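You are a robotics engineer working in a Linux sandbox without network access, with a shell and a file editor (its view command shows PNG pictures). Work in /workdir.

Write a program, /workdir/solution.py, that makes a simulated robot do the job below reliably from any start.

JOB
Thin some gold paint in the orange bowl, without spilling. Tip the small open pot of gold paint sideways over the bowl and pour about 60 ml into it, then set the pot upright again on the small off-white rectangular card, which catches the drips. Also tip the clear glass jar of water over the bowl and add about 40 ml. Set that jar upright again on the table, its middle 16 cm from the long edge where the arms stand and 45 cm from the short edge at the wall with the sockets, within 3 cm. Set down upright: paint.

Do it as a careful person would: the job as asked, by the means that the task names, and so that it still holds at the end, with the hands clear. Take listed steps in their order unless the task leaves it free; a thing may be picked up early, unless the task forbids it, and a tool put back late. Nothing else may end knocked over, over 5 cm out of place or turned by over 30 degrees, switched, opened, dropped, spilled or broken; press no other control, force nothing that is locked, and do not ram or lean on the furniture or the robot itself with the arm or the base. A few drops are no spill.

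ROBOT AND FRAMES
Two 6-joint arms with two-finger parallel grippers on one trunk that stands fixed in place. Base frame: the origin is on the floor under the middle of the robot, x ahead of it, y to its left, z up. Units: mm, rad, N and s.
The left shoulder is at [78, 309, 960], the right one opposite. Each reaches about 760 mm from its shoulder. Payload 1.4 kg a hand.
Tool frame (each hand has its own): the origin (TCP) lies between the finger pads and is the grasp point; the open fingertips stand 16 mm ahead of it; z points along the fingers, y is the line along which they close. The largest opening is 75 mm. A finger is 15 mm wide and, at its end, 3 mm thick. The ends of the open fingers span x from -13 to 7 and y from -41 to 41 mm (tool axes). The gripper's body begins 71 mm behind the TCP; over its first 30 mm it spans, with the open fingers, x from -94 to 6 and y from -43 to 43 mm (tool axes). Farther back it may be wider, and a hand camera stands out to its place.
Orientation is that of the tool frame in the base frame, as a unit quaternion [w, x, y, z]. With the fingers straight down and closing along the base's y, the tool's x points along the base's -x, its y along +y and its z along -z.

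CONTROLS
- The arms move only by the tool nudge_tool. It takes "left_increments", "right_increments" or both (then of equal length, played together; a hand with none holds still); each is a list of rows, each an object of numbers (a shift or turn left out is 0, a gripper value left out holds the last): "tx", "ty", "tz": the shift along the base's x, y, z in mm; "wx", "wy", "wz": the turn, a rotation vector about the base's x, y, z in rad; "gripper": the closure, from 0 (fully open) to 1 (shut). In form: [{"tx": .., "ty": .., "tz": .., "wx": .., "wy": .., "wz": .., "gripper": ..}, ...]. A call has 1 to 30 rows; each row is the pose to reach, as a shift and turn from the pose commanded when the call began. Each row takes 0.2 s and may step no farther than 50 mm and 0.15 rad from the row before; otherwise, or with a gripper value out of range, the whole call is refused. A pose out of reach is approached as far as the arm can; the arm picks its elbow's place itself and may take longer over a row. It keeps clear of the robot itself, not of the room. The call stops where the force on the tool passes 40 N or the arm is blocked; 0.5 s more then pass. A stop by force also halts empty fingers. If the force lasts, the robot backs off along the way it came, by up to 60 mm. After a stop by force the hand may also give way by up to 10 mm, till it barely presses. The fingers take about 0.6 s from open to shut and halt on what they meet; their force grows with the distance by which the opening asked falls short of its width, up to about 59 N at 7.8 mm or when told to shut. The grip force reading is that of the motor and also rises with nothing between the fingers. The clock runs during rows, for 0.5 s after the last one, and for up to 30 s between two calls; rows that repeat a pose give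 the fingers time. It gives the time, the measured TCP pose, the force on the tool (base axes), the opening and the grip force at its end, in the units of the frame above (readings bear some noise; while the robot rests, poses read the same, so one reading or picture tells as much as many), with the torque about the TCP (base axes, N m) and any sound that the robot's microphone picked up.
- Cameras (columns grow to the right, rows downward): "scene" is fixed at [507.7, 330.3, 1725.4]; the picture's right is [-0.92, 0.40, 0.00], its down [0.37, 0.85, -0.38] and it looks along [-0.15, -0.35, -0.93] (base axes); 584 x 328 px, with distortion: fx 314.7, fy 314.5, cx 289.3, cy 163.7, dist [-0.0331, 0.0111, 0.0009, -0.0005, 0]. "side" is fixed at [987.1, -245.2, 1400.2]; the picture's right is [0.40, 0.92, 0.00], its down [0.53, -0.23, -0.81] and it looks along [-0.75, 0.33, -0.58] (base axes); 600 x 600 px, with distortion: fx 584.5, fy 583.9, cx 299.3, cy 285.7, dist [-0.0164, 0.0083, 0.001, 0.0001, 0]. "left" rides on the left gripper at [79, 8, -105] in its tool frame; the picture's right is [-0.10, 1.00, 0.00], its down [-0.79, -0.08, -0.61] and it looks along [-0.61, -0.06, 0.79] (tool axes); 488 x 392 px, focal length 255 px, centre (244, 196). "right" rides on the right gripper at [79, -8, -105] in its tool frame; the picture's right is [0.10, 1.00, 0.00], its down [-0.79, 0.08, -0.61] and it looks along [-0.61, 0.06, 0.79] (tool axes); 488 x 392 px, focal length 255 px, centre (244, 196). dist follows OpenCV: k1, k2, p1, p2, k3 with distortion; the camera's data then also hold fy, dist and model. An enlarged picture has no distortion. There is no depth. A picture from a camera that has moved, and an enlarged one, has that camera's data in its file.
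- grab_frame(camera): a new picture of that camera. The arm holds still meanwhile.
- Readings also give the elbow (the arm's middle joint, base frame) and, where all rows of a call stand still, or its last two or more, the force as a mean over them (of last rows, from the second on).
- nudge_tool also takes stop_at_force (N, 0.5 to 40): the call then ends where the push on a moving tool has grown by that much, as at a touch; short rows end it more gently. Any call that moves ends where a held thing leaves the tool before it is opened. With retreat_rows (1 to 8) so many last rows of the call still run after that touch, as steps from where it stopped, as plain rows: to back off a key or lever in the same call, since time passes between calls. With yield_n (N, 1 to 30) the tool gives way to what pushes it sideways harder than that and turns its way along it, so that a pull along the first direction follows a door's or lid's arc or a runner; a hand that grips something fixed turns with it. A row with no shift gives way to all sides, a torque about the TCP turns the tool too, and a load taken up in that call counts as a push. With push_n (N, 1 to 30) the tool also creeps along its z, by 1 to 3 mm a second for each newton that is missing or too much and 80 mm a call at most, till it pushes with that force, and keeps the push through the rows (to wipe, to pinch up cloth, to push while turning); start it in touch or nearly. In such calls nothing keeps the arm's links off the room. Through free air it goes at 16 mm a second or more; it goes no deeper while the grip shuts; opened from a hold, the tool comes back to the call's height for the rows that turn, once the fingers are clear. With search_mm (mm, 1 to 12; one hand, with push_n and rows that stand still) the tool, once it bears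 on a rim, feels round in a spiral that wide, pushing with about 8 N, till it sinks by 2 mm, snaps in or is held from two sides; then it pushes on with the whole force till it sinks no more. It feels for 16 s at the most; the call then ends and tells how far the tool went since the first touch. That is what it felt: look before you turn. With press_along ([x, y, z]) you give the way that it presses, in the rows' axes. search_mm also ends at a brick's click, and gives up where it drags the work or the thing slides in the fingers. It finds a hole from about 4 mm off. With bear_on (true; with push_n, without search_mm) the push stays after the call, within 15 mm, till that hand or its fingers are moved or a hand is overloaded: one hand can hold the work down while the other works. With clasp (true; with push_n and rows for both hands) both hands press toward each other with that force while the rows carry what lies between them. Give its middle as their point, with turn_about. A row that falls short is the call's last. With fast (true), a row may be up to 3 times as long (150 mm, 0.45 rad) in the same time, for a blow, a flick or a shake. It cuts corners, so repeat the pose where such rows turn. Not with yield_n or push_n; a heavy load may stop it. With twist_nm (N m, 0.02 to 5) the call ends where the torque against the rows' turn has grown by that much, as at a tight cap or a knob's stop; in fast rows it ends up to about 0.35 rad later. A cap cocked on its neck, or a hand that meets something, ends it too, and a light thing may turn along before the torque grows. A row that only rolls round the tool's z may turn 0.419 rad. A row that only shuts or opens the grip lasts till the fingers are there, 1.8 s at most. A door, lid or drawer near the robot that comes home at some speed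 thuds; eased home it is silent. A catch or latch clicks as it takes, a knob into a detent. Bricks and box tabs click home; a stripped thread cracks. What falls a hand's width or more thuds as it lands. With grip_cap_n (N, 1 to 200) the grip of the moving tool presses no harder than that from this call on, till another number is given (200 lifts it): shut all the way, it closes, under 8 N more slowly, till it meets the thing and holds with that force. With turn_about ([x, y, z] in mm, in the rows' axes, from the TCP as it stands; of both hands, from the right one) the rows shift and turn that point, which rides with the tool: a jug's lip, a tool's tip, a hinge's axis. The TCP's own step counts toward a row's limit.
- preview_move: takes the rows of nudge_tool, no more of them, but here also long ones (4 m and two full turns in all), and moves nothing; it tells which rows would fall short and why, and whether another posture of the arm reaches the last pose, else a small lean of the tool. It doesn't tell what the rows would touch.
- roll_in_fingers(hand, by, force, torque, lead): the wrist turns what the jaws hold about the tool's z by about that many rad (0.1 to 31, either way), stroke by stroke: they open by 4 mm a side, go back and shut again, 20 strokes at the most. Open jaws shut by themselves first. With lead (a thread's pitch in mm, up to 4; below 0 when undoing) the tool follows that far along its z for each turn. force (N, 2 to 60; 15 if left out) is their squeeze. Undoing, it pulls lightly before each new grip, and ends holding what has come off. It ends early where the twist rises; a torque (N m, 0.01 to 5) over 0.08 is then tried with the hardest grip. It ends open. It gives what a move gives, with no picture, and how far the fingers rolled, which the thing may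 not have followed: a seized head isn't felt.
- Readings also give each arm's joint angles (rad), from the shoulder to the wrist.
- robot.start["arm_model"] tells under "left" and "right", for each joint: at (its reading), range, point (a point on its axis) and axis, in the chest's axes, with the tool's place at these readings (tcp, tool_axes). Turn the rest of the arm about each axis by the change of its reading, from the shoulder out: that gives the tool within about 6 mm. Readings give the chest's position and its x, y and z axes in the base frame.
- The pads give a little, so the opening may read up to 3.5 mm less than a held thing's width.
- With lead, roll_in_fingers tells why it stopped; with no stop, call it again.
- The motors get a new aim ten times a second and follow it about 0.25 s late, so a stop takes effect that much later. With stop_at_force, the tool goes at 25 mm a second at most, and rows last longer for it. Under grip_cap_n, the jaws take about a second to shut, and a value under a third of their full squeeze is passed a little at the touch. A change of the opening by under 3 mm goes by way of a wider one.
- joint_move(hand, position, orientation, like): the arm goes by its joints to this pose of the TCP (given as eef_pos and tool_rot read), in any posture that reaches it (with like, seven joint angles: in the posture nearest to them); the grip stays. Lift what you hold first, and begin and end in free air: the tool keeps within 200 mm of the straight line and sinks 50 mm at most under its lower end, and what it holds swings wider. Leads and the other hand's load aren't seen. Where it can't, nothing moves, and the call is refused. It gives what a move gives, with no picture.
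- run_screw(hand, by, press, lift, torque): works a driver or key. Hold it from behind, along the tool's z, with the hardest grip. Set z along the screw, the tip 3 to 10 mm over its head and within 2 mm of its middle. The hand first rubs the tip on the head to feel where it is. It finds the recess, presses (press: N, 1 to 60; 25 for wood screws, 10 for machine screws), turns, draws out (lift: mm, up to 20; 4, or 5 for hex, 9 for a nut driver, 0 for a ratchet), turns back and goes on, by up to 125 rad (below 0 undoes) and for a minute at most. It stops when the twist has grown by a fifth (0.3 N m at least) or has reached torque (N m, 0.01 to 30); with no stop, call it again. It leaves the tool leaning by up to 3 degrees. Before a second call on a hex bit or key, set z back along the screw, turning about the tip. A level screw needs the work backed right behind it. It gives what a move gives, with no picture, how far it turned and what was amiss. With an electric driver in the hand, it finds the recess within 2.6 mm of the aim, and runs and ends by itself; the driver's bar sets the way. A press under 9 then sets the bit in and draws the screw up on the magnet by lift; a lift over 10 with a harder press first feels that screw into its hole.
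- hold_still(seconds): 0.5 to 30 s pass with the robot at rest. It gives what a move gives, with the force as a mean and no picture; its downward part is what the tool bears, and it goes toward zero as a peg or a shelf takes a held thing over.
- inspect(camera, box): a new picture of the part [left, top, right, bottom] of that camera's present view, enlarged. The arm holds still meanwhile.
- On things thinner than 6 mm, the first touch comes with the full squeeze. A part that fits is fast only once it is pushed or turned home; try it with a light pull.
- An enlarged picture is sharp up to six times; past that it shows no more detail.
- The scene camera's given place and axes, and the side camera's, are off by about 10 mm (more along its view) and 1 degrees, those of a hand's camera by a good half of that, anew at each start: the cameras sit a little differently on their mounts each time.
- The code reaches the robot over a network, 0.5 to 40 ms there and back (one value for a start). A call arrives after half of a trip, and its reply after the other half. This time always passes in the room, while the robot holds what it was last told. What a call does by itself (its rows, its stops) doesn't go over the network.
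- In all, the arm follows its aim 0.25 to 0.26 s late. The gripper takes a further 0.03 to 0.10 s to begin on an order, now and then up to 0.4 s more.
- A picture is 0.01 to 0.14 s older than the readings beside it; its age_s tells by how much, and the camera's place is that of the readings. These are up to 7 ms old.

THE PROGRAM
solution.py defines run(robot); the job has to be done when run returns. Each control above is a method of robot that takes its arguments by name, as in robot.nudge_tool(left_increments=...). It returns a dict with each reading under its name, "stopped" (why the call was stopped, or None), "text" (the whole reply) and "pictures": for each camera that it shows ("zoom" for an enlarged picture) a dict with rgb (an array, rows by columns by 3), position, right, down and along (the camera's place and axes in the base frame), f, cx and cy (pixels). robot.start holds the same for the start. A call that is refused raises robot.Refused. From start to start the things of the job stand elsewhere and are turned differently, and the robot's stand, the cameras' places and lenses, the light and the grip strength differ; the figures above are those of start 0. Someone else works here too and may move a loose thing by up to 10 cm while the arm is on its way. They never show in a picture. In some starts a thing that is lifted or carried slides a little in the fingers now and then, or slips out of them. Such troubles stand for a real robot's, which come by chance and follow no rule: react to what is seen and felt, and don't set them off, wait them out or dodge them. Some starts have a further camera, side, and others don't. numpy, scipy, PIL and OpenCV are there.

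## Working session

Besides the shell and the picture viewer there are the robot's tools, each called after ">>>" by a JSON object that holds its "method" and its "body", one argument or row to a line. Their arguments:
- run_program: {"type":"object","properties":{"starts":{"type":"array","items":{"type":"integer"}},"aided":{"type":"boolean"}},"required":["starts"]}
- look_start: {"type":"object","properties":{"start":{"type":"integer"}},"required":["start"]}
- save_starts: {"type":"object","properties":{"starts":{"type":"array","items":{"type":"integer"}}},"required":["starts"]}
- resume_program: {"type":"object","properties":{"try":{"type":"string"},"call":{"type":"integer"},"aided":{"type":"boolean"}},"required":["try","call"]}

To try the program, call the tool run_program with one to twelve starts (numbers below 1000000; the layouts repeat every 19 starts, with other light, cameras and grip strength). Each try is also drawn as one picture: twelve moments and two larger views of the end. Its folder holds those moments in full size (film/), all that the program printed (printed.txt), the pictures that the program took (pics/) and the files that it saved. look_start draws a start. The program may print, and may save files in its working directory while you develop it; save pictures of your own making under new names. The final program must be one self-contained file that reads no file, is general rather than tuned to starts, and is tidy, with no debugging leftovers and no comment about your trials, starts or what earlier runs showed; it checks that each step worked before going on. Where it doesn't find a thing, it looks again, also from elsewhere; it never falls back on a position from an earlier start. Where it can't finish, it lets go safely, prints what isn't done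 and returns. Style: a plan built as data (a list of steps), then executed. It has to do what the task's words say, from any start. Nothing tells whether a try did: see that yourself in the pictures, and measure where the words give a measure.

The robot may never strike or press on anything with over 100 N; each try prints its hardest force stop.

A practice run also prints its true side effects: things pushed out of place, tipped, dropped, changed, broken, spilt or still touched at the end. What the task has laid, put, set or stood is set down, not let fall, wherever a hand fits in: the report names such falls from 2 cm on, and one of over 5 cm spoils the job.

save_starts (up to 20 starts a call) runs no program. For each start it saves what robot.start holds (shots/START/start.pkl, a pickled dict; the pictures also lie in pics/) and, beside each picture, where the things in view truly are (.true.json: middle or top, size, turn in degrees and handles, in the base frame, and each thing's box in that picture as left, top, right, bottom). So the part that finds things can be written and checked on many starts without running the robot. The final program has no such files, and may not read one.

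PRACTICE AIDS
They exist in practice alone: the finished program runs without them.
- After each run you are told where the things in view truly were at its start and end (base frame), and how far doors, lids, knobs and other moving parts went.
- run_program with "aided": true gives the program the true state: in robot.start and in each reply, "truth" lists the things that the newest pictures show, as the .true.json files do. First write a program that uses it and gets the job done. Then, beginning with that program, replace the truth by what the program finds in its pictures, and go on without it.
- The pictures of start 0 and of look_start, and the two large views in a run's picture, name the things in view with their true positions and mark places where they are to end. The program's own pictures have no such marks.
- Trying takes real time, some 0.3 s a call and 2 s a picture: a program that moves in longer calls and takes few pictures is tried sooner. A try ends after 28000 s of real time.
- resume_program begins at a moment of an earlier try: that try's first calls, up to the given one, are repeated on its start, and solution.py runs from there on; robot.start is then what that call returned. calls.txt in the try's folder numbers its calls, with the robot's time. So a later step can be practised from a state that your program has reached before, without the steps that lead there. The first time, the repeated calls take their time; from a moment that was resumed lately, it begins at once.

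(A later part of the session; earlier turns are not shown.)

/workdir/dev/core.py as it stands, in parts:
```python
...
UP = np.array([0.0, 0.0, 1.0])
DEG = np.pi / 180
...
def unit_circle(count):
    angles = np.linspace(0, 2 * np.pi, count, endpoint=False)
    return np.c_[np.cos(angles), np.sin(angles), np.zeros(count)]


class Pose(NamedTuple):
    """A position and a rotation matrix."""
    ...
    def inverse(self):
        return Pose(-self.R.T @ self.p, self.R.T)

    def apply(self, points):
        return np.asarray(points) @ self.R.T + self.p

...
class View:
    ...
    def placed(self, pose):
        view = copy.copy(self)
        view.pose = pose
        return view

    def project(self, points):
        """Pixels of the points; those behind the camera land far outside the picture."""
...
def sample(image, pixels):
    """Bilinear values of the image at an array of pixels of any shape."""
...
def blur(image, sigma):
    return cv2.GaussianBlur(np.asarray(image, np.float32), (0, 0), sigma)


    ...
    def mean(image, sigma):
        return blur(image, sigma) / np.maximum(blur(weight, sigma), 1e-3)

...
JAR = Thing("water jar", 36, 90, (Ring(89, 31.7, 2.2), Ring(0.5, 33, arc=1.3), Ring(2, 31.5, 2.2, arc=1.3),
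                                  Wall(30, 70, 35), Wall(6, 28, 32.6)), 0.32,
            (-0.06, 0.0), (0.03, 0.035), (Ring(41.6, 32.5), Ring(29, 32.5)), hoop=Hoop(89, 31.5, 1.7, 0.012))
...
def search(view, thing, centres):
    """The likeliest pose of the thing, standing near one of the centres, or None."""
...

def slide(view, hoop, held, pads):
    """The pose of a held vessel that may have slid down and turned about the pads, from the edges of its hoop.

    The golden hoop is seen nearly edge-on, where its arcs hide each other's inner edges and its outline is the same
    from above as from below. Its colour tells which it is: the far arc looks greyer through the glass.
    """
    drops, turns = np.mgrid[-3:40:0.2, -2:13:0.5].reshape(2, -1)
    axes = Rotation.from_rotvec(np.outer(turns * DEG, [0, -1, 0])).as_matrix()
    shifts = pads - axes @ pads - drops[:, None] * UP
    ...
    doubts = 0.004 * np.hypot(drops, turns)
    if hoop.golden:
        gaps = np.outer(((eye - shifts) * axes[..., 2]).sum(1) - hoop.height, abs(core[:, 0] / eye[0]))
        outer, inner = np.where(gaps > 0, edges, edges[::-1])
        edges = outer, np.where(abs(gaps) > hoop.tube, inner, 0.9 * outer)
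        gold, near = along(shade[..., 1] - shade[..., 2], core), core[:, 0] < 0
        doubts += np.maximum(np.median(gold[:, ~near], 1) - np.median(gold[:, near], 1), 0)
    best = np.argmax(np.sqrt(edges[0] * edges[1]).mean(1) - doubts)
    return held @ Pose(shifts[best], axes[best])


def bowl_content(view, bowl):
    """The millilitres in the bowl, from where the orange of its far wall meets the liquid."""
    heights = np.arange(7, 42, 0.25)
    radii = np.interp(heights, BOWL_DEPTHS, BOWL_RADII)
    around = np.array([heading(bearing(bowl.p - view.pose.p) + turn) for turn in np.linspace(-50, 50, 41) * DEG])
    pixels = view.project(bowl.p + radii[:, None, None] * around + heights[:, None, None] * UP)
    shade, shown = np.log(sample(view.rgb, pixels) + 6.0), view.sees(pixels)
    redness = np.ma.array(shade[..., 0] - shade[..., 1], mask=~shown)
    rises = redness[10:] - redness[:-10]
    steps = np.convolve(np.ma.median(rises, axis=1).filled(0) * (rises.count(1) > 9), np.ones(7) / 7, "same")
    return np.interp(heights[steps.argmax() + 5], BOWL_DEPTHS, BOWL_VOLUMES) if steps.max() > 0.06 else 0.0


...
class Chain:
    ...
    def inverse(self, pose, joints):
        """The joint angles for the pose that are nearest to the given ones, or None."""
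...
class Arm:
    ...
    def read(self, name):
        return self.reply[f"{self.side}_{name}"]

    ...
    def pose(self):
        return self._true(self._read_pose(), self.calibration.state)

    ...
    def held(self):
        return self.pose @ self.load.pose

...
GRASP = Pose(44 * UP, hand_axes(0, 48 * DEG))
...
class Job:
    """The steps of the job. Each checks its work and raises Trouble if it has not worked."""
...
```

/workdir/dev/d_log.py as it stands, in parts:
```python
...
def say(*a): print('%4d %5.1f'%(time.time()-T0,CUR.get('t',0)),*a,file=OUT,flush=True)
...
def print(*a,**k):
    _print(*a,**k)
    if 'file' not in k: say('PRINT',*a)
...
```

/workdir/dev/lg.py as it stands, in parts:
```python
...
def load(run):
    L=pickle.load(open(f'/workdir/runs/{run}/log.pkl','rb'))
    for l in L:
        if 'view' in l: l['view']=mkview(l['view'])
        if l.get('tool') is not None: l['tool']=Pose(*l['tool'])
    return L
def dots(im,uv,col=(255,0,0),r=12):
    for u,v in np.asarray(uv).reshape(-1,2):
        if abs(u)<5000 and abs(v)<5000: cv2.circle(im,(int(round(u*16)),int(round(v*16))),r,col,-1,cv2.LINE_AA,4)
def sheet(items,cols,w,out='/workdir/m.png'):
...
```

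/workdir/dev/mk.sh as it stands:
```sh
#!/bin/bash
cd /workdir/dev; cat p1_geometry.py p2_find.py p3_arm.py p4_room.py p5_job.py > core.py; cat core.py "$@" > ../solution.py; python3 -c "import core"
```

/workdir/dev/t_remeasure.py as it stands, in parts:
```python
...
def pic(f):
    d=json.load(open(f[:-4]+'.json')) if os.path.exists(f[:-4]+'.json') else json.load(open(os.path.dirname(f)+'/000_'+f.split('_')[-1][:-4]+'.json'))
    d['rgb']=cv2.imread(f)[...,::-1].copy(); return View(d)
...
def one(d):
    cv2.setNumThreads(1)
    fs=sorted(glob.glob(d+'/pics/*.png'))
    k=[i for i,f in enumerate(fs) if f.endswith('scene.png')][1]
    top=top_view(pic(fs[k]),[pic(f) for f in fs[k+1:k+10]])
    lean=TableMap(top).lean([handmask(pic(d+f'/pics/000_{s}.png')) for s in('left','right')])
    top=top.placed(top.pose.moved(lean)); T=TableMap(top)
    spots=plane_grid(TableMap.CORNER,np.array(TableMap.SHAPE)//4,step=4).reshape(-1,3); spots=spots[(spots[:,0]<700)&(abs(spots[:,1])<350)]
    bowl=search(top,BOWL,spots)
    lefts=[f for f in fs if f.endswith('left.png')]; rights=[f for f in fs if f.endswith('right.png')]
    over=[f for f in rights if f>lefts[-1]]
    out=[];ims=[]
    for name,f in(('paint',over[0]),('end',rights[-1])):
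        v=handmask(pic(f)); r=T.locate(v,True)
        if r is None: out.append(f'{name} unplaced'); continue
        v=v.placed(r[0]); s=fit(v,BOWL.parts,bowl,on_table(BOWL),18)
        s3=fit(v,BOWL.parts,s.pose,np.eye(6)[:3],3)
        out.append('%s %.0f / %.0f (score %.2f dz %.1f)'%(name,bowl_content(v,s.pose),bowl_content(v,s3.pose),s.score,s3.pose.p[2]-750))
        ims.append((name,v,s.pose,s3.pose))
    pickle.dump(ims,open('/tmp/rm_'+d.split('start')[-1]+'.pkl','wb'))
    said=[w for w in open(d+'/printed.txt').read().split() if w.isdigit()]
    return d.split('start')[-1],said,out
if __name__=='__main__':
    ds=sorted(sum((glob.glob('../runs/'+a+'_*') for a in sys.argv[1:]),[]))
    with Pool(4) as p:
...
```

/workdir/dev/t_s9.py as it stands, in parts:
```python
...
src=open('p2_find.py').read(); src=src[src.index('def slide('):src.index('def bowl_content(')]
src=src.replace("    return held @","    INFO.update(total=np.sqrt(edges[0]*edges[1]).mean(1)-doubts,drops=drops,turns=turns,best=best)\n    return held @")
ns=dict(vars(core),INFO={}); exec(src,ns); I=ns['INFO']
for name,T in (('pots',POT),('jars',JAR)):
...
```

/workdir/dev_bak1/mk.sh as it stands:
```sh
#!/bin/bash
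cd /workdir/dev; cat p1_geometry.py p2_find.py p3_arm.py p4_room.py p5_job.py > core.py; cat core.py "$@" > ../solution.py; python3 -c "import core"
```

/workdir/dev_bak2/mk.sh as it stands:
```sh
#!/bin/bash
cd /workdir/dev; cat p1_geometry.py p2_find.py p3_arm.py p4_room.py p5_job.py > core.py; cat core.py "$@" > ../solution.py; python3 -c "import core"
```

View /workdir/m.png

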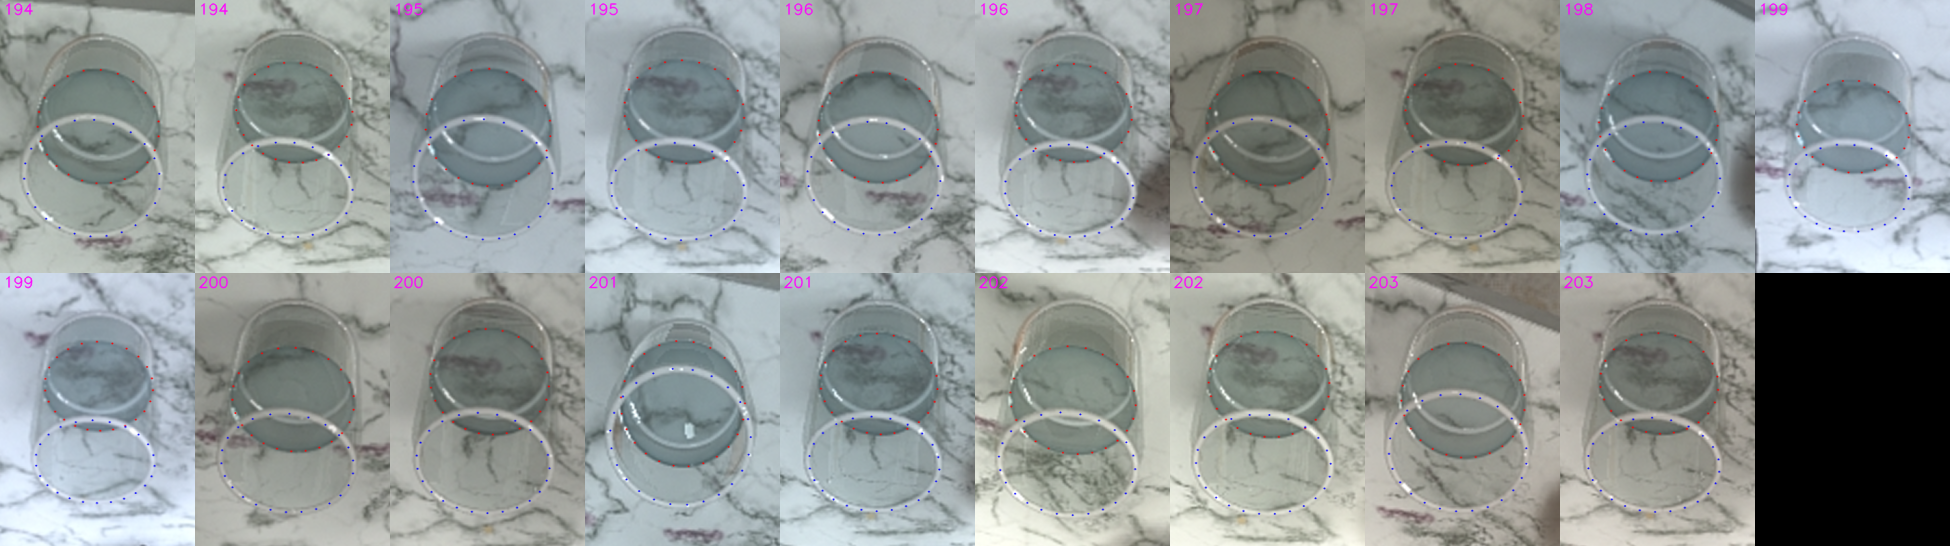

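```bash
cd /workdir/dev; cat > t_200.py <<'E'
import sys; sys.dont_write_bytecode=True
from t_remeasure import *
from lg import sheet,dots
import core
from scipy.optimize import minimize
u,_,vt=np.linalg.svd(np.array([[0.10,1,0],[-0.79,0.08,-0.61],[-0.61,0.06,0.79]]).T); M=Pose(np.array([79,-8,-105.]),u@vt)
src=open('p2_find.py').read(); src=src[src.index('def slide('):src.index('def bowl_content(')]
src=src.replace("    return held @","    INFO.update(total=np.sqrt(edges[0]*edges[1]).mean(1)-doubts,drops=drops,turns=turns,best=best)\n    return held @")
ns=dict(vars(core),INFO={}); exec(src,ns); I=ns['INFO']
def score(view,held):
    hoop=JAR.hoop; around=unit_circle(60); c=hoop.radius*around+hoop.height*UP
    aside=np.cross(np.cross(UP,around),c-held.inverse().apply(view.pose.p)); aside*=hoop.tube/np.linalg.norm(aside,axis=1,keepdims=True)
    a,b=(sample(view.st,view.project(held.apply(c+s*aside))) for s in(-1,1)); return np.sqrt(a*b).mean()
items=[]
for d in sys.argv[1:]:
    d='../runs/'+d; fs=sorted(glob.glob(d+'/pics/*.png')); last=[f for f in fs if f.endswith('left.png')][-1]
    zs=[(f,fs[i-1]) for i,f in enumerate(fs) if f>last and f.endswith('zoom.png') and fs[i-1].endswith('right.png')]
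    cur=GRASP.inverse()
    for k,(f,r) in enumerate(zs):
        v=pic(f).placed(M); g=np.linalg.norm(np.linalg.norm(np.gradient(blur(np.log(v.rgb+12.),1.0),axis=(0,1)),axis=-1),axis=0); v.st=(g/(g+0.012)).astype(np.float32)
        if k==0:
            G=np.mgrid[-9:9:1.,-8:8:.5,-8:8:.4].reshape(3,-1).T; s=[score(v,cur@Pose(x,np.eye(3))) for x in G]; cur=ref=cur@Pose(G[np.argmax(s)],np.eye(3)); print(G[np.argmax(s)].round(1),max(s))
        cur=ns['slide'](v,JAR.hoop,cur,cur.inverse().p); b=I['best']
        print(f[-12:],'drop %.1f turn %.1f score %.2f'%(I['drops'][b],I['turns'][b],I['total'][b]), 'hand-read tilt %.1f'%((pic(r).pose@M.inverse()@cur).tilt/DEG))
        im=v.rgb.copy(); dots(im,v.project(cur.apply(31.5*unit_circle(44)+89*UP)),(255,0,0),20); items.append((f[-12:],im))
        w=pic(r).placed(M); im=cv2.resize(w.rgb[20:320,60:434],(488,392)); S=392/300
        for rr,h in((31.5,89),(33,.5)): dots(im,(w.project(cur.apply(rr*unit_circle(44)+h*UP))-[60,20]+.5)*S-.5,(255,0,0),14)
        items.append(('',im))
sheet(items[4:],4,470)
E
python3 t_200.py 054_start200
```

```text
[-6.  -1.5 -2.4] 0.6759517
100_zoom.png drop 0.0 turn -0.5 score 0.50 hand-read tilt 3.1
104_zoom.png drop -1.2 turn 0.0 score 0.51 hand-read tilt 3.9
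106_zoom.png drop 0.0 turn 0.0 score 0.54 hand-read tilt 3.9
111_zoom.png drop 0.8 turn 1.0 score 0.59 hand-read tilt 43.0
121_zoom.png drop 0.8 turn 5.0 score 0.67 hand-read tilt 2.6
124_zoom.png drop 3.2 turn 5.0 score 0.55 hand-read tilt 2.6
```

View /workdir/m.png

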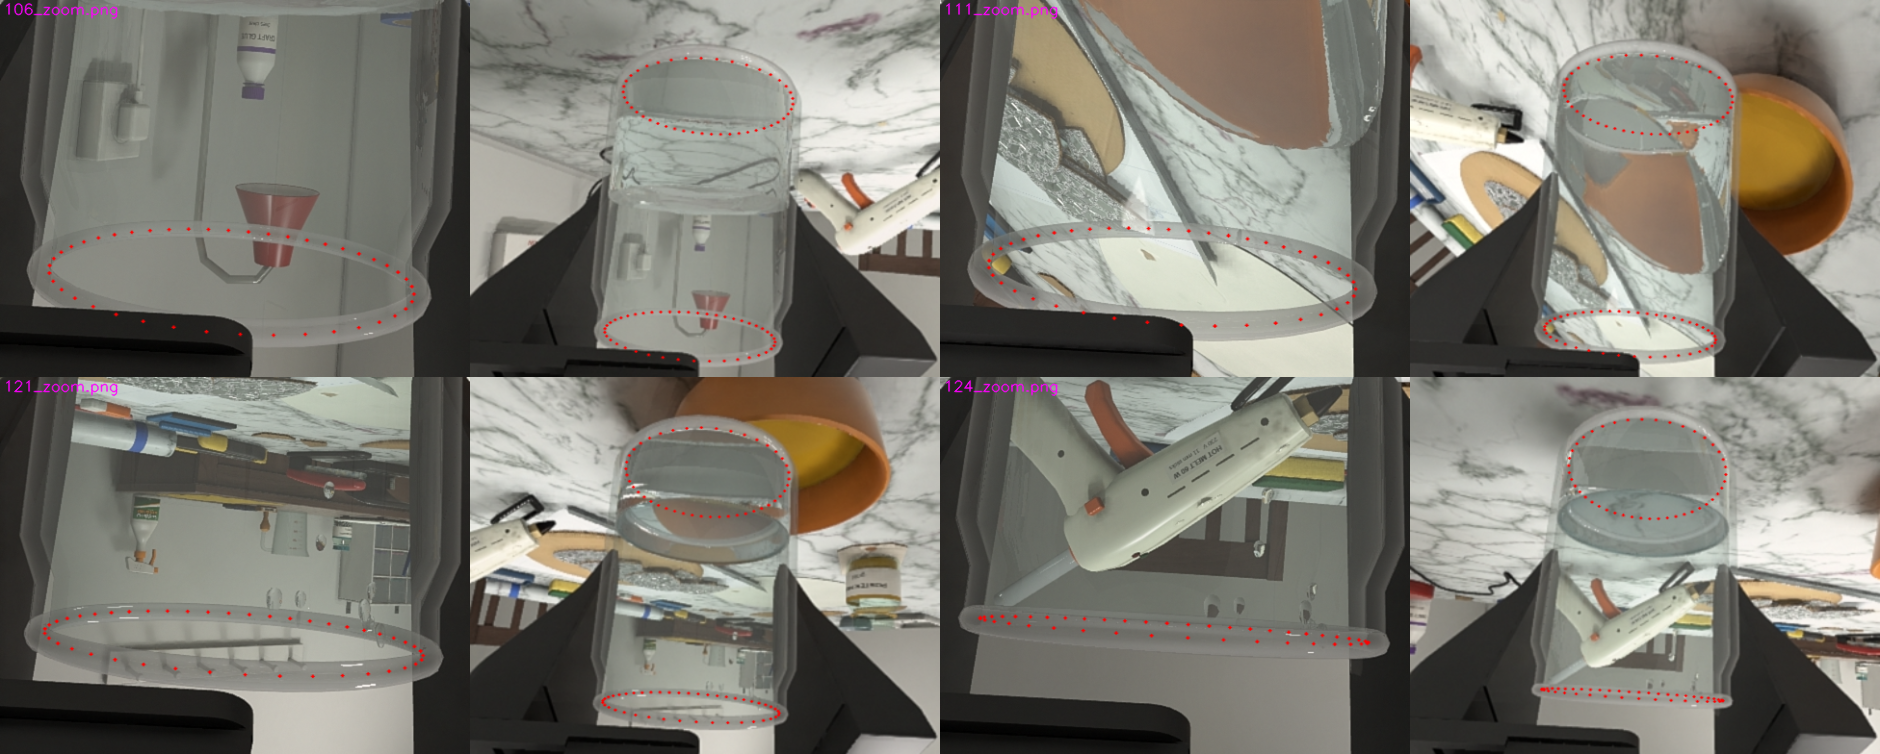

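```bash
cd /workdir/dev; cat > x_water.py <<'E'

def true_of(name='rinsing jar'):
    return ([t for t in (CUR.get('truth') or []) if t['name']==name] or [None])[0]
_tip=Job.tip
def tip(self,arm,pouring,stance,start,end,rate,weight=None):
    _tip(self,arm,pouring,stance,start,end,rate,weight)
    if pouring.vessel is JAR:
        r=self.robot.grab_frame(camera='right'); t=true_of()
        print('tilt asked %.1f believed %.1f true %s'%(end/DEG,arm.held.tilt/DEG,t and t['tilt']),'stance',np.round(np.array(stance)/DEG)); say(t,arm.joints-arm.target)
Job.tip=tip
E
./mk.sh d_log.py x_water.py
```

```text
(no output)
```

>>> {"method": "run_program", "body": {
  "starts": [200,201,202,196],
  "aided": true
}}

```text
start 200: the program ran to its end; ended at 255 s after 190 calls; force stops 0; side effects: spilled 14 ml or g; bead bowl was pushed out of place; something was spilt; picture: runs/055_start200/film.png
truly, at the start (base frame, mm): poster paint jar middle [490.0, 86.0, 793.0], turned -13.0 degrees; bead bowl middle [455.0, -57.0, 775.0], turned 94.0 degrees; cardboard gift tag middle [523.0, 226.0, 751.0], turned 65.0 degrees; rinsing jar middle [415.0, -302.0, 795.0], turned 11.0 degrees; craft table front top [445.0, 70.0, 750.0], turned -90.0 degrees; lid middle [380.0, 220.0, 757.0], turned -90.0 degrees
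truly, at the end (base frame, mm): poster paint jar middle [522.0, 224.0, 795.0], turned 7.0 degrees; bead bowl middle [448.0, -157.0, 775.0], turned 104.0 degrees; cardboard gift tag middle [523.0, 226.0, 751.0], turned 65.0 degrees; rinsing jar middle [433.0, -302.0, 795.0], turned 33.0 degrees; craft table front top [445.0, 70.0, 750.0], turned -90.0 degrees; lid middle [380.0, 220.0, 757.0], turned -90.0 degrees; socket switch middle [652.0, -658.0, 920.0], turned to 0.0 degrees (shut 0.0, open 16.0)
truly, parts that move: socket switch turns from 0 (shut) to 16 (open) degrees: 0 at the start, 0 to 0 on the way, 0 at the end; glue gun trigger turns from 0 (shut) to 16 (open) degrees: -0 at the start, -0 to -0 on the way, -0 at the end; glue gun stand turns from 0 (shut) to 135 (open) degrees: -0 at the start, -0 to -0 on the way, -0 at the end; glue gun switch slides from 0 (shut) to 9 (open) mm: -0 at the start, -0 to -0 on the way, -0 at the end
The level shows about 64 ml poured from the paint pot.
tilt asked 45.0 believed 42.9 true 45 stance [44. 45.]
Trouble in the step 'pour 40 ml of water into the bowl': the bowl seems to have been moved.
Trouble in the step 'pour 40 ml of water into the bowl': the right arm stopped short: stopped in row 13 (right hand): the held thing left the tool; the commanded pose is now the measured one.
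Trouble in the step 'pour 40 ml of water into the bowl': the right arm stopped short: stopped in row 8 (right hand): the held thing left the tool; the commanded pose is now the measured one.
tilt asked 45.0 believed 43.6 true 43 stance [32. 45.]
tilt asked 52.0 believed 51.6 true 51 stance [32. 45.]
tilt asked 73.0 believed 72.2 true 72 stance [32. 45.]
The level shows about 46 ml poured from the water jar.
Trouble in the step 'set the water jar on its spot': the right arm has no room.
Trouble in the step 'set the water jar on its spot': the right arm has no room.
Trouble in the step 'set the water jar on its spot': the right arm has no room.
Trouble in the step 'set the water jar on its spot': the right arm has no room.
Trouble in the step 'set the water jar on its spot': the right arm has no room.
Trouble in the step 'set the water jar on its spot': the right arm has no room.
Not done: set the water jar on its spot; take the right hand away.

start 201: the program ran to its end; ended at 164 s after 114 calls; force stops 0; side effects: none; picture: runs/055_start201/film.png
truly, at the start (base frame, mm): poster paint jar middle [434.0, 92.0, 793.0], turned -142.0 degrees; bead bowl middle [482.0, -56.0, 775.0], turned 152.0 degrees; cardboard gift tag middle [429.0, 326.0, 751.0], turned -114.0 degrees; rinsing jar middle [326.0, -276.0, 795.0], turned -68.0 degrees; craft table front top [395.0, 70.0, 750.0], turned -90.0 degrees; lid middle [330.0, 220.0, 757.0], turned -90.0 degrees; glue gun stand middle [643.0, -143.0, 766.0], turned to -0.0 degrees (shut 0.0, open 135.0); loaded glue stick middle [703.0, -237.0, 868.0], turned 124.0 degrees; plain cardboard petal middle [604.0, 575.0, 751.0], turned -76.0 degrees; glue gun middle [681.0, -204.0, 778.0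], turned 124.0 degrees
truly, at the end (base frame, mm): poster paint jar middle [433.0, 326.0, 795.0], turned -102.0 degrees; bead bowl middle [482.0, -56.0, 775.0], turned 152.0 degrees; cardboard gift tag middle [429.0, 326.0, 751.0], turned -114.0 degrees; rinsing jar middle [433.0, -233.0, 795.0], turned -111.0 degrees; craft table front top [395.0, 70.0, 750.0], turned -90.0 degrees; lid middle [330.0, 220.0, 757.0], turned -90.0 degrees; socket switch middle [602.0, -658.0, 920.0], turned to 0.0 degrees (shut 0.0, open 16.0)
truly, parts that move: glue gun stand turns from 0 (shut) to 135 (open) degrees: -0 at the start, -0 to -0 on the way, -0 at the end; socket switch turns from 0 (shut) to 16 (open) degrees: 0 at the start, 0 to 0 on the way, 0 at the end; glue gun trigger turns from 0 (shut) to 16 (open) degrees: -0 at the start, -0 to -0 on the way, -0 at the end; glue gun switch slides from 0 (shut) to 9 (open) mm: -0 at the start, -0 to -0 on the way, -0 at the end
The level shows about 54 ml poured from the paint pot.
tilt asked 45.0 believed 43.7 true 44 stance [ 17. -45.]
tilt asked 52.0 believed 51.1 true 51 stance [ 17. -45.]
tilt asked 73.5 believed 72.3 true 72 stance [ 17. -45.]
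The level shows about 45 ml poured from the water jar.
Done.

start 202: the program ran to its end; ended at 170 s after 113 calls; force stops 0; side effects: none; picture: runs/055_start202/film.png
truly, at the start (base frame, mm): poster paint jar middle [497.0, 146.0, 793.0], turned 43.0 degrees; bead bowl middle [499.0, 17.0, 775.0], turned 103.0 degrees; cardboard gift tag middle [388.0, 380.0, 751.0], turned -124.0 degrees; rinsing jar middle [359.0, -168.0, 795.0], turned -95.0 degrees; craft table front top [395.0, 120.0, 750.0], turned -90.0 degrees; lid middle [330.0, 270.0, 757.0], turned -90.0 degrees
truly, at the end (base frame, mm): poster paint jar middle [389.0, 379.0, 795.0], turned 139.0 degrees; bead bowl middle [499.0, 17.0, 775.0], turned 103.0 degrees; cardboard gift tag middle [388.0, 380.0, 751.0], turned -124.0 degrees; rinsing jar middle [428.0, -185.0, 795.0], turned -128.0 degrees; craft table front top [395.0, 120.0, 750.0], turned -90.0 degrees; lid middle [330.0, 270.0, 757.0], turned -90.0 degrees; socket switch middle [602.0, -608.0, 920.0], turned to 0.0 degrees (shut 0.0, open 16.0)
truly, parts that move: socket switch turns from 0 (shut) to 16 (open) degrees: 0 at the start, 0 to 0 on the way, 0 at the end; glue gun stand turns from 0 (shut) to 135 (open) degrees: -0 at the start, -0 to -0 on the way, -0 at the end; glue gun trigger turns from 0 (shut) to 16 (open) degrees: -0 at the start, -0 to -0 on the way, -0 at the end; glue gun switch slides from 0 (shut) to 9 (open) mm: -0 at the start, -0 to -0 on the way, -0 at the end
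The level shows about 55 ml poured from the paint pot.
tilt asked 45.0 believed 43.5 true 43 stance [ 11. -45.]
tilt asked 52.0 believed 51.4 true 51 stance [ 11. -45.]
tilt asked 73.2 believed 72.2 true 72 stance [ 11. -45.]
The level shows about 41 ml poured from the water jar.
Done.

start 196: the program ran to its end; ended at 162 s after 114 calls; force stops 0; side effects: none; picture: runs/055_start196/film.png
truly, at the start (base frame, mm): poster paint jar middle [517.0, 79.0, 793.0], turned 90.0 degrees; bead bowl middle [487.0, -78.0, 775.0], turned 52.0 degrees; cardboard gift tag middle [467.0, 225.0, 751.0], turned -46.0 degrees; rinsing jar middle [358.0, -275.0, 795.0], turned 144.0 degrees; craft table front top [395.0, 70.0, 750.0], turned -90.0 degrees; lid middle [330.0, 220.0, 757.0], turned -90.0 degrees; glue gun stand middle [643.0, -143.0, 766.0], turned to -0.0 degrees (shut 0.0, open 135.0); loaded glue stick middle [703.0, -237.0, 868.0], turned 124.0 degrees; glue gun middle [681.0, -204.0, 778.0], turned 124.0 degrees; plain cardboard petal middle [604.0, 575.0, 751.0], turned -76.0 degrees
truly, at the end (base frame, mm): poster paint jar middle [467.0, 226.0, 795.0], turned 119.0 degrees; bead bowl middle [487.0, -78.0, 775.0], turned 52.0 degrees; cardboard gift tag middle [467.0, 225.0, 751.0], turned -46.0 degrees; rinsing jar middle [428.0, -233.0, 795.0], turned 119.0 degrees; craft table front top [395.0, 70.0, 750.0], turned -90.0 degrees; lid middle [330.0, 220.0, 757.0], turned -90.0 degrees; socket switch middle [602.0, -658.0, 920.0], turned to 0.0 degrees (shut 0.0, open 16.0)
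truly, parts that move: glue gun stand turns from 0 (shut) to 135 (open) degrees: -0 at the start, -0 to -0 on the way, -0 at the end; socket switch turns from 0 (shut) to 16 (open) degrees: 0 at the start, 0 to 0 on the way, 0 at the end; glue gun switch slides from 0 (shut) to 9 (open) mm: -0 at the start, -0 to -0 on the way, -0 at the end; glue gun trigger turns from 0 (shut) to 16 (open) degrees: -0 at the start, -0 to -0 on the way, -0 at the end
The level shows about 60 ml poured from the paint pot.
tilt asked 45.0 believed 43.5 true 42 stance [ 17. -45.]
tilt asked 52.0 believed 51.3 true 50 stance [ 17. -45.]
tilt asked 73.3 believed 72.0 true 71 stance [ 17. -45.]
The level shows about 43 ml poured from the water jar.
Done.
```

```bash
cd /workdir/runs/055_start200; grep -n "PRINT" log.txt | head -5; awk '/find_bowl/{c++} c>=2' log.txt | cut -c1-200 | head -110; ls film
```

```text
53:  68  79.3 PRINT The level shows about 64 ml poured from the paint pot.
101: 107 133.2 PRINT tilt asked 45.0 believed 42.9 true 45 stance [44. 45.]
111: 109 133.2 PRINT Trouble in the step 'pour 40 ml of water into the bowl': the bowl seems to have been moved.
116: 125 141.9 PRINT Trouble in the step 'pour 40 ml of water into the bowl': the right arm stopped short: stopped in row 13 (right hand): the held thing left the tool; the commanded pose is now the measured one.
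144: 147 165.9 PRINT Trouble in the step 'pour 40 ml of water into the bowl': the right arm stopped short: stopped in row 8 (right hand): the held thing left the tool; the commanded pose is now the measured one.
  85 108.1 look 24 find_bowl>locate>look_down 4 True gap 75.0
  85 108.1   fit spot ['bowl'] 21 [0.3 1.3 0. ] 0.98
  86 111.1   move r 11 [ 338. -297.  940.] err [ 2.9  1.7 -0.1] lat 1.8 [-0.   0.   0.4] F [5.5, 0.2, 1.6] 75.0
  87 111.1 look 25 pick_up>locate>look_down 5 True gap 75.0
  87 111.1   fit spot ['water jar'] 21 [1.3 1.3 0. ] 0.52
  87 111.1   azimuth -25 radial -1
  88 114.0   move r 10 [ 354. -283.  862.] err [1.  0.9 2.7] lat 1.2 [ 0.2 -0.2  0.3] F [-0.1, -0.5, 2.3] 75.0
  89 114.0 look 26 pick_up 6 True gap 75.0
  89 114.0   fit glimpse ['water jar'] 21 [ 1.2 -1.9  0. ] 0.53
  89 116.2   move r 7 [ 370. -292.  830.] err [0.8 0.4 3. ] lat 0.7 [-0.  -0.2 -0.4] F [0.0, 1.3, 1.4] 75.0
  90 116.2 look 27 pick_up 7 True gap 75.0
  90 116.2   fit glimpse ['water jar'] 21 [-0.2  0.7  0. ] 0.5
  91 118.0   move r 5 [ 380. -298.  810.] err [-4.   0.4 -1.9] lat -1.3 [-0.2  0.3 -0.1] F [-2.3, 1.0, 1.8] 75.0
  91 118.0 look 28 pick_up 8 True gap 75.0
  91 118.0   fit glimpse ['water jar'] 21 [-0.4  1.1  0. ] 0.41
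  92 120.0   move r 6 [ 403. -308.  793.] err [-0.9 -0.7  0.1] lat -1.0 [-0.   0.4  0.1] F [-3.6, 0.5, 1.9] 75.0
  93 121.4   grip 1.0 70.5 57.9 [ 404.2 -307.   794.2]
  93 121.4 look 29 pick_up>check_hold 9 True gap 70.5 ves [ 403.7 -306.9  794.9] 0.0 [([415.0, -301.0, 795.0], 0)]
  94 121.4   SLIDE drop -1.2 turn -0.5 tilt 0.5 z 796.1
  95 123.0   move r 4 [ 405. -306.  795.] err [1.4 1.1 1.3] lat 1.6 [ 0.2 -0.1  0.3] F [0.7, -0.8, -3.2] 70.5
  96 125.2   move r 8 [ 399. -306.  865.] err [-5.6  0.7 -7.8] lat -1.6 [0.1 1.7 0.1] F [-0.2, 0.0, -5.3] 70.5
  96 125.2 look 31 pick_up>check_hold 10 True gap 70.5 ves [ 398.3 -306.6  866.8] 1.6 [([410.0, -302.0, 865.0], 1)]
  97 125.2   SLIDE drop -0.0 turn -0.0 tilt 1.6 z 866.8
  97 125.2 look 33 pour>gauge_jar>check_hold 11 True gap 70.5 ves [ 398.3 -306.7  866.7] 1.7 [([410.0, -302.0, 865.0], 1)]
  98 125.2   SLIDE drop -0.0 turn -0.0 tilt 1.7 z 866.7
  98 125.2   stance [44. 45.] radial 32
 102 129.9   move r 17 [450. -84. 886.] err [ 6.9 -2.  12.1] lat -5.8 [ 0.4 -2.1 -1. ] F [-4.2, -2.1, -0.1] 65.1
 106 133.2   move r 14 [ 441. -100.  876.] err [-2.2  6.6 -1.7] lat 5.7 [2.2 0.7 0.3] F [-3.4, -3.0, -2.8] 64.8
 107 133.2 PRINT tilt asked 45.0 believed 42.9 true 45 stance [44. 45.]
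 107 133.2 {'name': 'rinsing jar', 'centre': [442.0, -130.0, 852.0], 'size': [72.0, 71.0, 90.0], 'yaw': 82.0, 'tilt': 45, 'foot_top_z': [793.0, 911.0]} [ 0. -0.  0. -0. -0.  0.]
 108 133.2 look 35 pour>let_flow>aim_at_bowl>check_hold 12 True gap 64.8 ves [441.7 -99.3 876.6] 42.8 [([442.0, -130.0, 852.0], 45)]
 109 133.2   SLIDE drop -1.4 turn -0.0 tilt 42.8 z 877.6
 109 133.2   fit spot ['bowl'] 21 [-19.4 -21.6   0. ] 0.37
 109 133.2   fit spot ['bowl'] 12 [12.1 -3.   0. ] 0.68
 109 133.2   fit spot ['bowl'] 12 [-6.8  8.   0. ] 0.26
 109 133.2   fit spot ['bowl'] 12 [-5.5  2.2  0. ] 0.31
 109 133.2   fit spot ['bowl'] 12 [-3.4 -1.1  0. ] 0.15
 109 133.2   fit glimpse ['bowl'] 21 [-19.4 -21.6   0. ] 0.37
 109 133.2 PRINT Trouble in the step 'pour 40 ml of water into the bowl': the bowl seems to have been moved.
 109 133.2 RECOVER
 120 138.5   move r 11 [ 440. -100.  867.] err [-2.4 -0.9 -5. ] lat 0.6 [-1.   1.2  0.3] F [3.9, 2.8, -2.5] 64.8
 120 138.5 HUNT bowl
 125 141.9 STOPPED nudge_tool stopped in row 13 (right hand): the held thing left the tool; the commanded pose is now the measured one "0.0\nright_grasp_force: 44.4\nright_joint angles: [-0.18, -0.005
 125 141.9 PRINT Trouble in the step 'pour 40 ml of water into the bowl': the right arm stopped short: stopped in row 13 (right hand): the held thing left the tool; the commanded pose is now the measu
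 125 141.9 RECOVER
 130 145.3   move r 4 [ 436. -376.  945.] err [1.  0.1 1. ] lat 0.3 [-0.2 -0.2 -0. ] F [-0.6, -1.0, 1.6] 0.0
 131 146.8   grip 0.0 75.0 0.0 [ 435.4 -376.1  945.2]
 133 149.6   move r 11 [ 382. -366.  991.] err [ 1.5 -1.  -3.1] lat -0.7 [0.1 0.4 0. ] F [1.7, 0.1, -1.4] 75.0
 134 151.8   move r 8 [ 371. -355.  938.] err [-0.9 -0.3 -1.9] lat -0.5 [0.1 0.2 0.1] F [0.0, -0.1, -1.8] 75.0
 135 151.8 look 37 pour>pick_up>locate>look_down 13 True gap 75.0
 135 151.8   fit spot ['water jar'] 21 [-15.    4.9   0. ] 0.1
 135 151.8   fit spot ['water jar'] 12 [-2.1  3.7  0. ] 0.49
 135 151.8   fit spot ['water jar'] 12 [-10.8   4.8   0. ] 0.09
 135 151.8   fit spot ['water jar'] 12 [-8.3  5.8  0. ] 0.06
 135 151.8   fit spot ['water jar'] 12 [ 7.5 12.   0. ] 0.08
 135 151.8   azimuth -9 radial -9
 136 154.7   move r 8 [ 420. -357.  861.] err [ 0.9 -1.1  2.2] lat -1.0 [ 0.1  0.  -0.3] F [-0.2, -0.4, 2.1] 75.0
 137 154.7 look 38 pour>pick_up 14 True gap 75.0
 137 154.7   fit glimpse ['water jar'] 21 [-1.7 -1.5  0. ] 0.53
 138 156.9   move r 7 [ 433. -359.  825.] err [-4.1  0.6 -1.7] lat -0.0 [ 0.2  0.9 -0.2] F [-1.4, 1.2, 0.9] 75.0
 139 156.9 look 39 pour>pick_up 15 True gap 75.0
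 139 156.9   fit glimpse ['water jar'] 21 [0.6 0.2 0. ] 0.52
 140 158.7   move r 5 [ 452. -361.  812.] err [-0.9  0.2 -0.2] lat 0.0 [-0.   0.2  0.1] F [-3.7, 0.5, 1.4] 75.0
 141 158.7 look 40 pour>pick_up 16 True gap 75.0
 141 158.7   fit glimpse ['water jar'] 21 [-1.3 -1.9  0. ] 0.46
 142 160.6   move r 6 [ 474. -365.  793.] err [-0.2  0.9 -1. ] lat 0.8 [ 0.   0.3 -0. ] F [-2.0, 1.3, 1.7] 75.0
 142 162.0   grip 1.0 70.3 58.5 [ 474.4 -365.3  793.7]
 143 162.0 look 41 pour>pick_up>check_hold 17 True gap 70.3 ves [ 473.8 -364.8  794.8] 0.0 [([486.0, -358.0, 795.0], 0)]
 144 162.0   SLIDE drop -1.4 turn 0.0 tilt 0.0 z 796.2
 145 163.6   move r 4 [ 475. -365.  794.] err [1.2 0.7 0. ] lat 0.8 [ 0.   0.1 -0. ] F [-0.3, 1.6, -2.2] 70.3
 147 165.9 STOPPED nudge_tool stopped in row 8 (right hand): the held thing left the tool; the commanded pose is now the measured one "0.0\nright_grasp_force: 44.7\nright_joint angles: [-0.141, 0.278,
 147 165.9 PRINT Trouble in the step 'pour 40 ml of water into the bowl': the right arm stopped short: stopped in row 8 (right hand): the held thing left the tool; the commanded pose is now the measur
 147 165.9 RECOVER
 149 169.3   move r 4 [ 482. -366.  878.] err [ 1.3 -0.9  1. ] lat -0.7 [-0.  -0.4 -0.1] F [1.1, 0.4, 1.6] 0.0
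 150 170.9   grip 0.0 75.1 0.1 [ 482.4 -366.4  877.9]
 151 173.6   move r 11 [ 428. -358.  926.] err [ 2.9 -0.3  1. ] lat 0.1 [-0.1 -0.4  0. ] F [3.8, 0.1, -0.1] 75.1
 152 176.4   move r 9 [ 417. -349.  941.] err [-1.2 -0.2  1.3] lat -0.4 [ 0.  -0.2  0.1] F [-4.5, -0.2, -1.3] 75.1
 153 176.4 look 43 pour>pick_up>locate>look_down 18 True gap 75.1
 153 176.4   fit spot ['water jar'] 21 [-21.8   4.9   0. ] 0.65
 153 176.4   fit spot ['water jar'] 12 [-6.2 -1.7  0. ] 0.67
 153 176.4   fit spot ['water jar'] 12 [ 4.7 -0.7  0. ] 0.15
 153 176.4   fit spot ['water jar'] 12 [-9.   6.6  0. ] 0.1
 153 176.4   fit spot ['water jar'] 12 [10.9  4.3  0. ] 0.13
 153 176.4   azimuth -9 radial -9
 155 179.7   move r 8 [ 406. -352.  858.] err [-0.3  1.6 -0.7] lat 1.5 [ 0.3  0.6 -0.2] F [3.9, 1.4, 0.2] 75.1
 155 179.7 look 44 pour>pick_up 19 True gap 75.1
 155 179.7   fit glimpse ['water jar'] 21 [-0.8  0.   0. ] 0.47
 156 181.9   move r 7 [ 421. -355.  827.] err [-4.3  1.1 -0.3] lat 0.5 [ 0.2  0.6 -0.3] F [-2.5, 1.6, 1.3] 75.1
 157 181.9 look 45 pour>pick_up 20 True gap 75.1
 157 181.9   fit glimpse ['water jar'] 21 [-0.7 -2.3  0. ] 0.56
 158 183.7   move r 5 [ 440. -360.  813.] err [-0.8 -0.3 -0.2] lat -0.4 [-0.2  0.1 -0.2] F [-2.9, 0.7, 2.4] 75.1
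 159 183.7 look 46 pour>pick_up 21 True gap 75.1
 159 183.7   fit glimpse ['water jar'] 21 [-3.4 -0.4  0. ] 0.44
 159 185.7   move r 6 [ 461. -362.  794.] err [-0.   0.2  0.6] lat 0.2 [-0.2 -0.2  0.1] F [-1.8, 1.0, 2.1] 75.1
 160 187.0   grip 1.0 69.3 58.1 [ 462.4 -362.8  794.1]
 161 187.0 look 47 pour>pick_up>check_hold 22 True gap 69.3 ves [ 461.5 -362.8  794.9] 0.0 [([474.0, -357.0, 795.0], 0)]
 162 187.0   SLIDE drop -1.2 turn -0.5 tilt 0.5 z 796.1
 163 188.6   move r 4 [ 463. -363.  794.] err [1.3 0.1 0.4] lat 0.3 [-0.1 -0.3  0.1] F [-2.0, 0.2, -1.9] 69.3
 165 190.8   move r 8 [ 456. -362.  864.] err [-6.3  1.4 -8.6] lat 0.5 [ 0.2  1.6 -0. ] F [-0.1, 0.9, -5.7] 69.3
 166 190.8 look 49 pour>pick_up>check_hold 23 True gap 69.3 ves [ 455.1 -361.7  865. ] 1.8 [([467.0, -356.0, 864.0], 1)]
 166 190.8   SLIDE drop -0.0 turn 0.0 tilt 1.8 z 865.0
 166 190.8 HUNT bowl
 167 192.6   move r 5 [ 428. -374.  934.] err [-4.3  3.  -7.9] lat 2.1 [0.1 1.3 0.4] F [-0.1, 0.7, -5.7] 69.3
 178 192.6 note {'card': array([515.4, 223. ]), 'paint pot': array([512.3, 223.8]), 'bowl': array([ 436.3, -160.8])}
 181 192.6 look 52 pour>gauge_jar>check_hold 24 True gap 69.3 ves [ 427.8 -373.2  936.3] 1.4 [([440.0, -367.0, 936.0], 1)]
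 182 192.6   SLIDE drop -0.0 turn 0.0 tilt 1.4 z 936.3
 182 192.6   stance [32.3 45. ] radial 20
 184 200.8   move r 11 [ 430. -184.  877.] err [-1.4 -2.   3.9] lat -0.8 [-0.2  0.4 -0.7] F [0.1, -0.2, 0.1] 69.3
 186 204.1   move r 14 [ 425. -203.  875.] err [-1.7  2.3 -2.6] lat 3.7 [1.5 0.3 0. ] F [-2.1, -2.4, -2.2] 69.3
 187 204.1 PRINT tilt asked 45.0 believed 43.6 true 43 stance [32. 45.]
00_0s.png
01_14s.png
02_35s.png
03_53s.png
04_73s.png
05_93s.png
06_114s.png
07_138s.png
08_164s.png
09_193s.png
10_227s.png
11_255s.png
```

View /workdir/runs/055_start200/film.png

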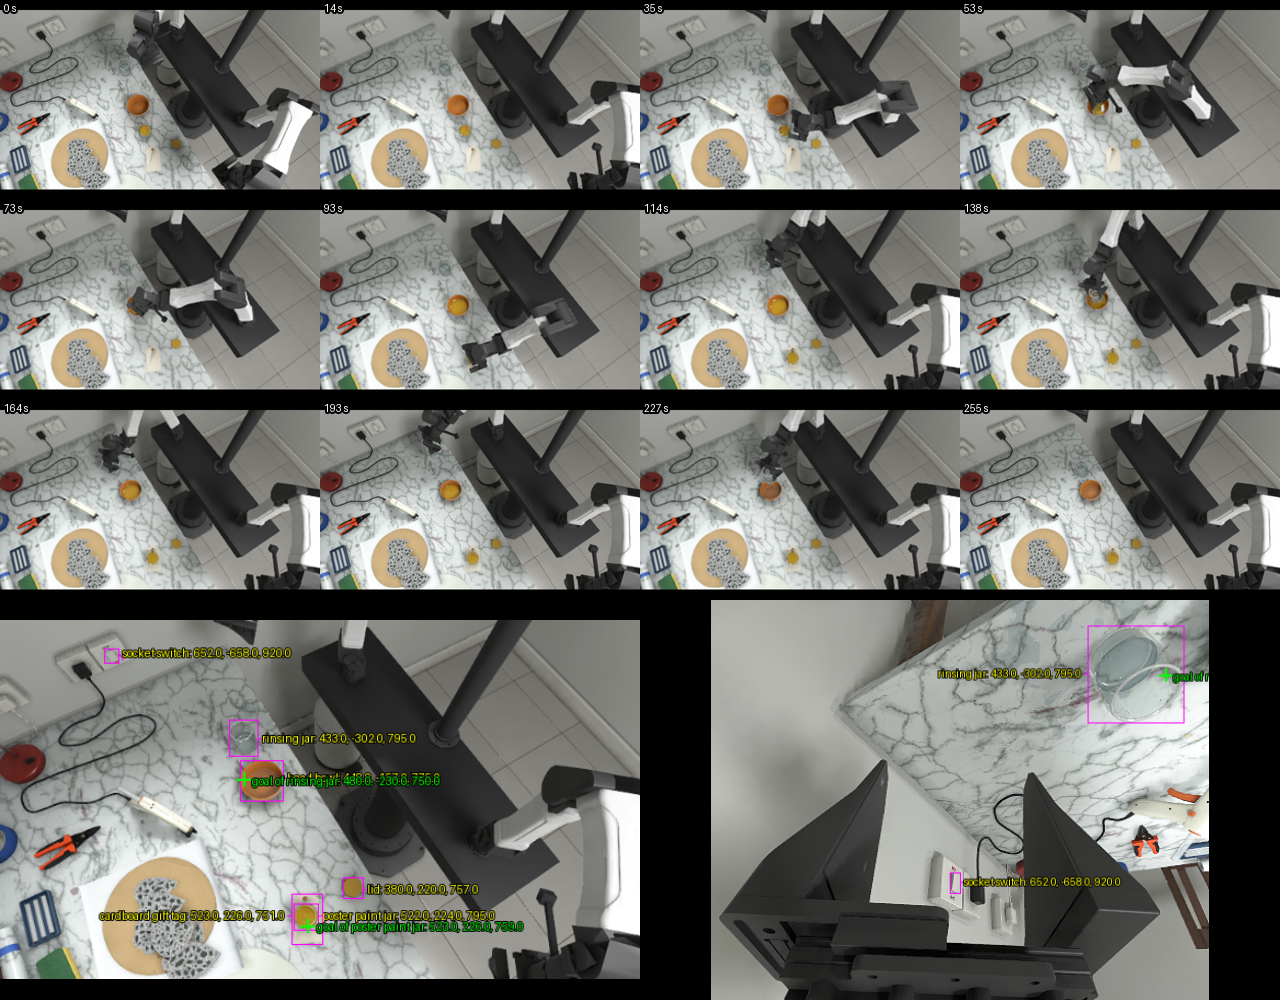

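```bash
cd /workdir/dev; python3 - <<'E'
from lg import *
L=load('055_start200')
sheet([(f'{i} '+L[i]['tag'][-20:],L[i]['view'].rgb.copy()) for i in (33,34,35,36,37,43)],3,488)
for i in (33,35,37): print(i,[(t['name'],t['centre'],t['tilt']) for t in L[i]['truth'] if t['name'] in('bead bowl','rinsing jar')])
E
cd ../runs; python3 - <<'E'
import glob,re
n=0
for f in sorted(glob.glob('*/log.txt')):
    if int(f[:3])<11: continue
    n+=1; g0=None; last=''; rng=[]
    for l in open(f):
        m=re.search(r'grip ([01]).0 ([\d.]+)',l)
        if m: g0=float(m[2]) if m[1]=='1' else None; t0=float(l.split()[1]); continue
        if ' look ' in l: last=l.split()[4]
        if 'left the tool' in l and 'STOPPED' in l: print(f[:-8],'OUT g0',g0,last[-40:],re.search(r'row \d+',l)[0]); g0=None
        if ' move ' in l and g0:
            try: g=float(l.split()[-1])
            except: continue
            if g<74 and abs(g-g0)>1.0: print(f[:-8],'GAP',g0,g,last[-40:]); g0=g
print(n)
E
grep -l "left the tool" */printed.txt | tr '\n' ' '
```

```text
33 [('bead bowl', [455.0, -57.0, 775.0], 0), ('rinsing jar', [410.0, -302.0, 865.0], 1)]
35 [('bead bowl', [443.0, -88.0, 775.0], 0), ('rinsing jar', [442.0, -130.0, 852.0], 45)]
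37 [('bead bowl', [448.0, -157.0, 775.0], 0), ('rinsing jar', [485.0, -358.0, 795.0], 0)]
011_start45 OUT g0 57.8 pick_up>check_hold row 8
011_start45 GAP 70.8 69.5 pour>pour>check_hold
012_start57 GAP 58.4 57.3 pour>pour>aim_at_bowl>check_hold
012_start69 GAP 59.1 57.5 set_down>hunt>look_down
012_start70 OUT g0 71.0 pick_up>check_hold row 8
013_start79 GAP 58.9 57.5 pour>pour>check_hold
013_start79 OUT g0 69.8 pick_up>check_hold row 8
014_start100 OUT g0 59.0 pick_up>check_hold row 8
014_start100 OUT g0 58.0 pick_up>check_hold row 9
014_start103 GAP 59.2 57.5 pour>aim_at_bowl>check_hold
014_start98 GAP 59.1 58.0 pick_up>check_hold
014_start99 OUT g0 58.8 pick_up>check_hold row 8
014_start99 GAP 70.8 69.6 pour>check_hold
015_start114 GAP 59.0 57.9 pick_up>check_hold
015_start122 GAP 59.3 57.6 pour>aim_at_bowl>check_hold
017_start43 OUT g0 69.4 pick_up>check_hold row 10
017_start43 GAP 70.6 69.1 pour>gauge>check_hold
017_start72 OUT g0 58.5 pick_up>check_hold row 8
017_start72 OUT g0 70.9 pick_up>check_hold row 8
018_start46 GAP 59.2 58.1 pour>let_flow>aim_at_bowl>check_hold
018_start52 OUT g0 57.9 pick_up>check_hold row 8
019_start46 GAP 59.1 57.8 pour>let_flow>aim_at_bowl>check_hold
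020_start137 OUT g0 57.5 pick_up>check_hold row 8
020_start137 OUT g0 71.0 pick_up>check_hold row 8
050_start193 GAP 58.8 57.4 let_flow>aim_at_bowl>check_hold
051_start193 GAP 58.9 57.3 let_flow>aim_at_bowl>check_hold
051_start72 OUT g0 58.3 pick_up>check_hold row 8
053_start179 GAP 59.5 57.7 let_flow>aim_at_bowl>check_hold
053_start72 GAP 58.3 57.1 gauge_bowl>check_hold
055_start196 GAP 71.3 69.8 pour>gauge_jar>check_hold
055_start200 GAP 70.5 65.1 pour>gauge_jar>check_hold
055_start200 OUT g0 65.1 pour>let_flow>aim_at_bowl>check_hold row 13
055_start200 OUT g0 70.3 pour>pick_up>check_hold row 8
87
011_start45/printed.txt 012_start70/printed.txt 013_start79/printed.txt 014_start100/printed.txt 014_start99/printed.txt 017_start43/printed.txt 017_start72/printed.txt 018_start52/printed.txt 020_start137/printed.txt 023_start162/printed.txt 040_start166/printed.txt 040_start172/printed.txt 040_start173/printed.txt 042_start175/printed.txt 051_start72/printed.txt 055_start200/printed.txt 
```

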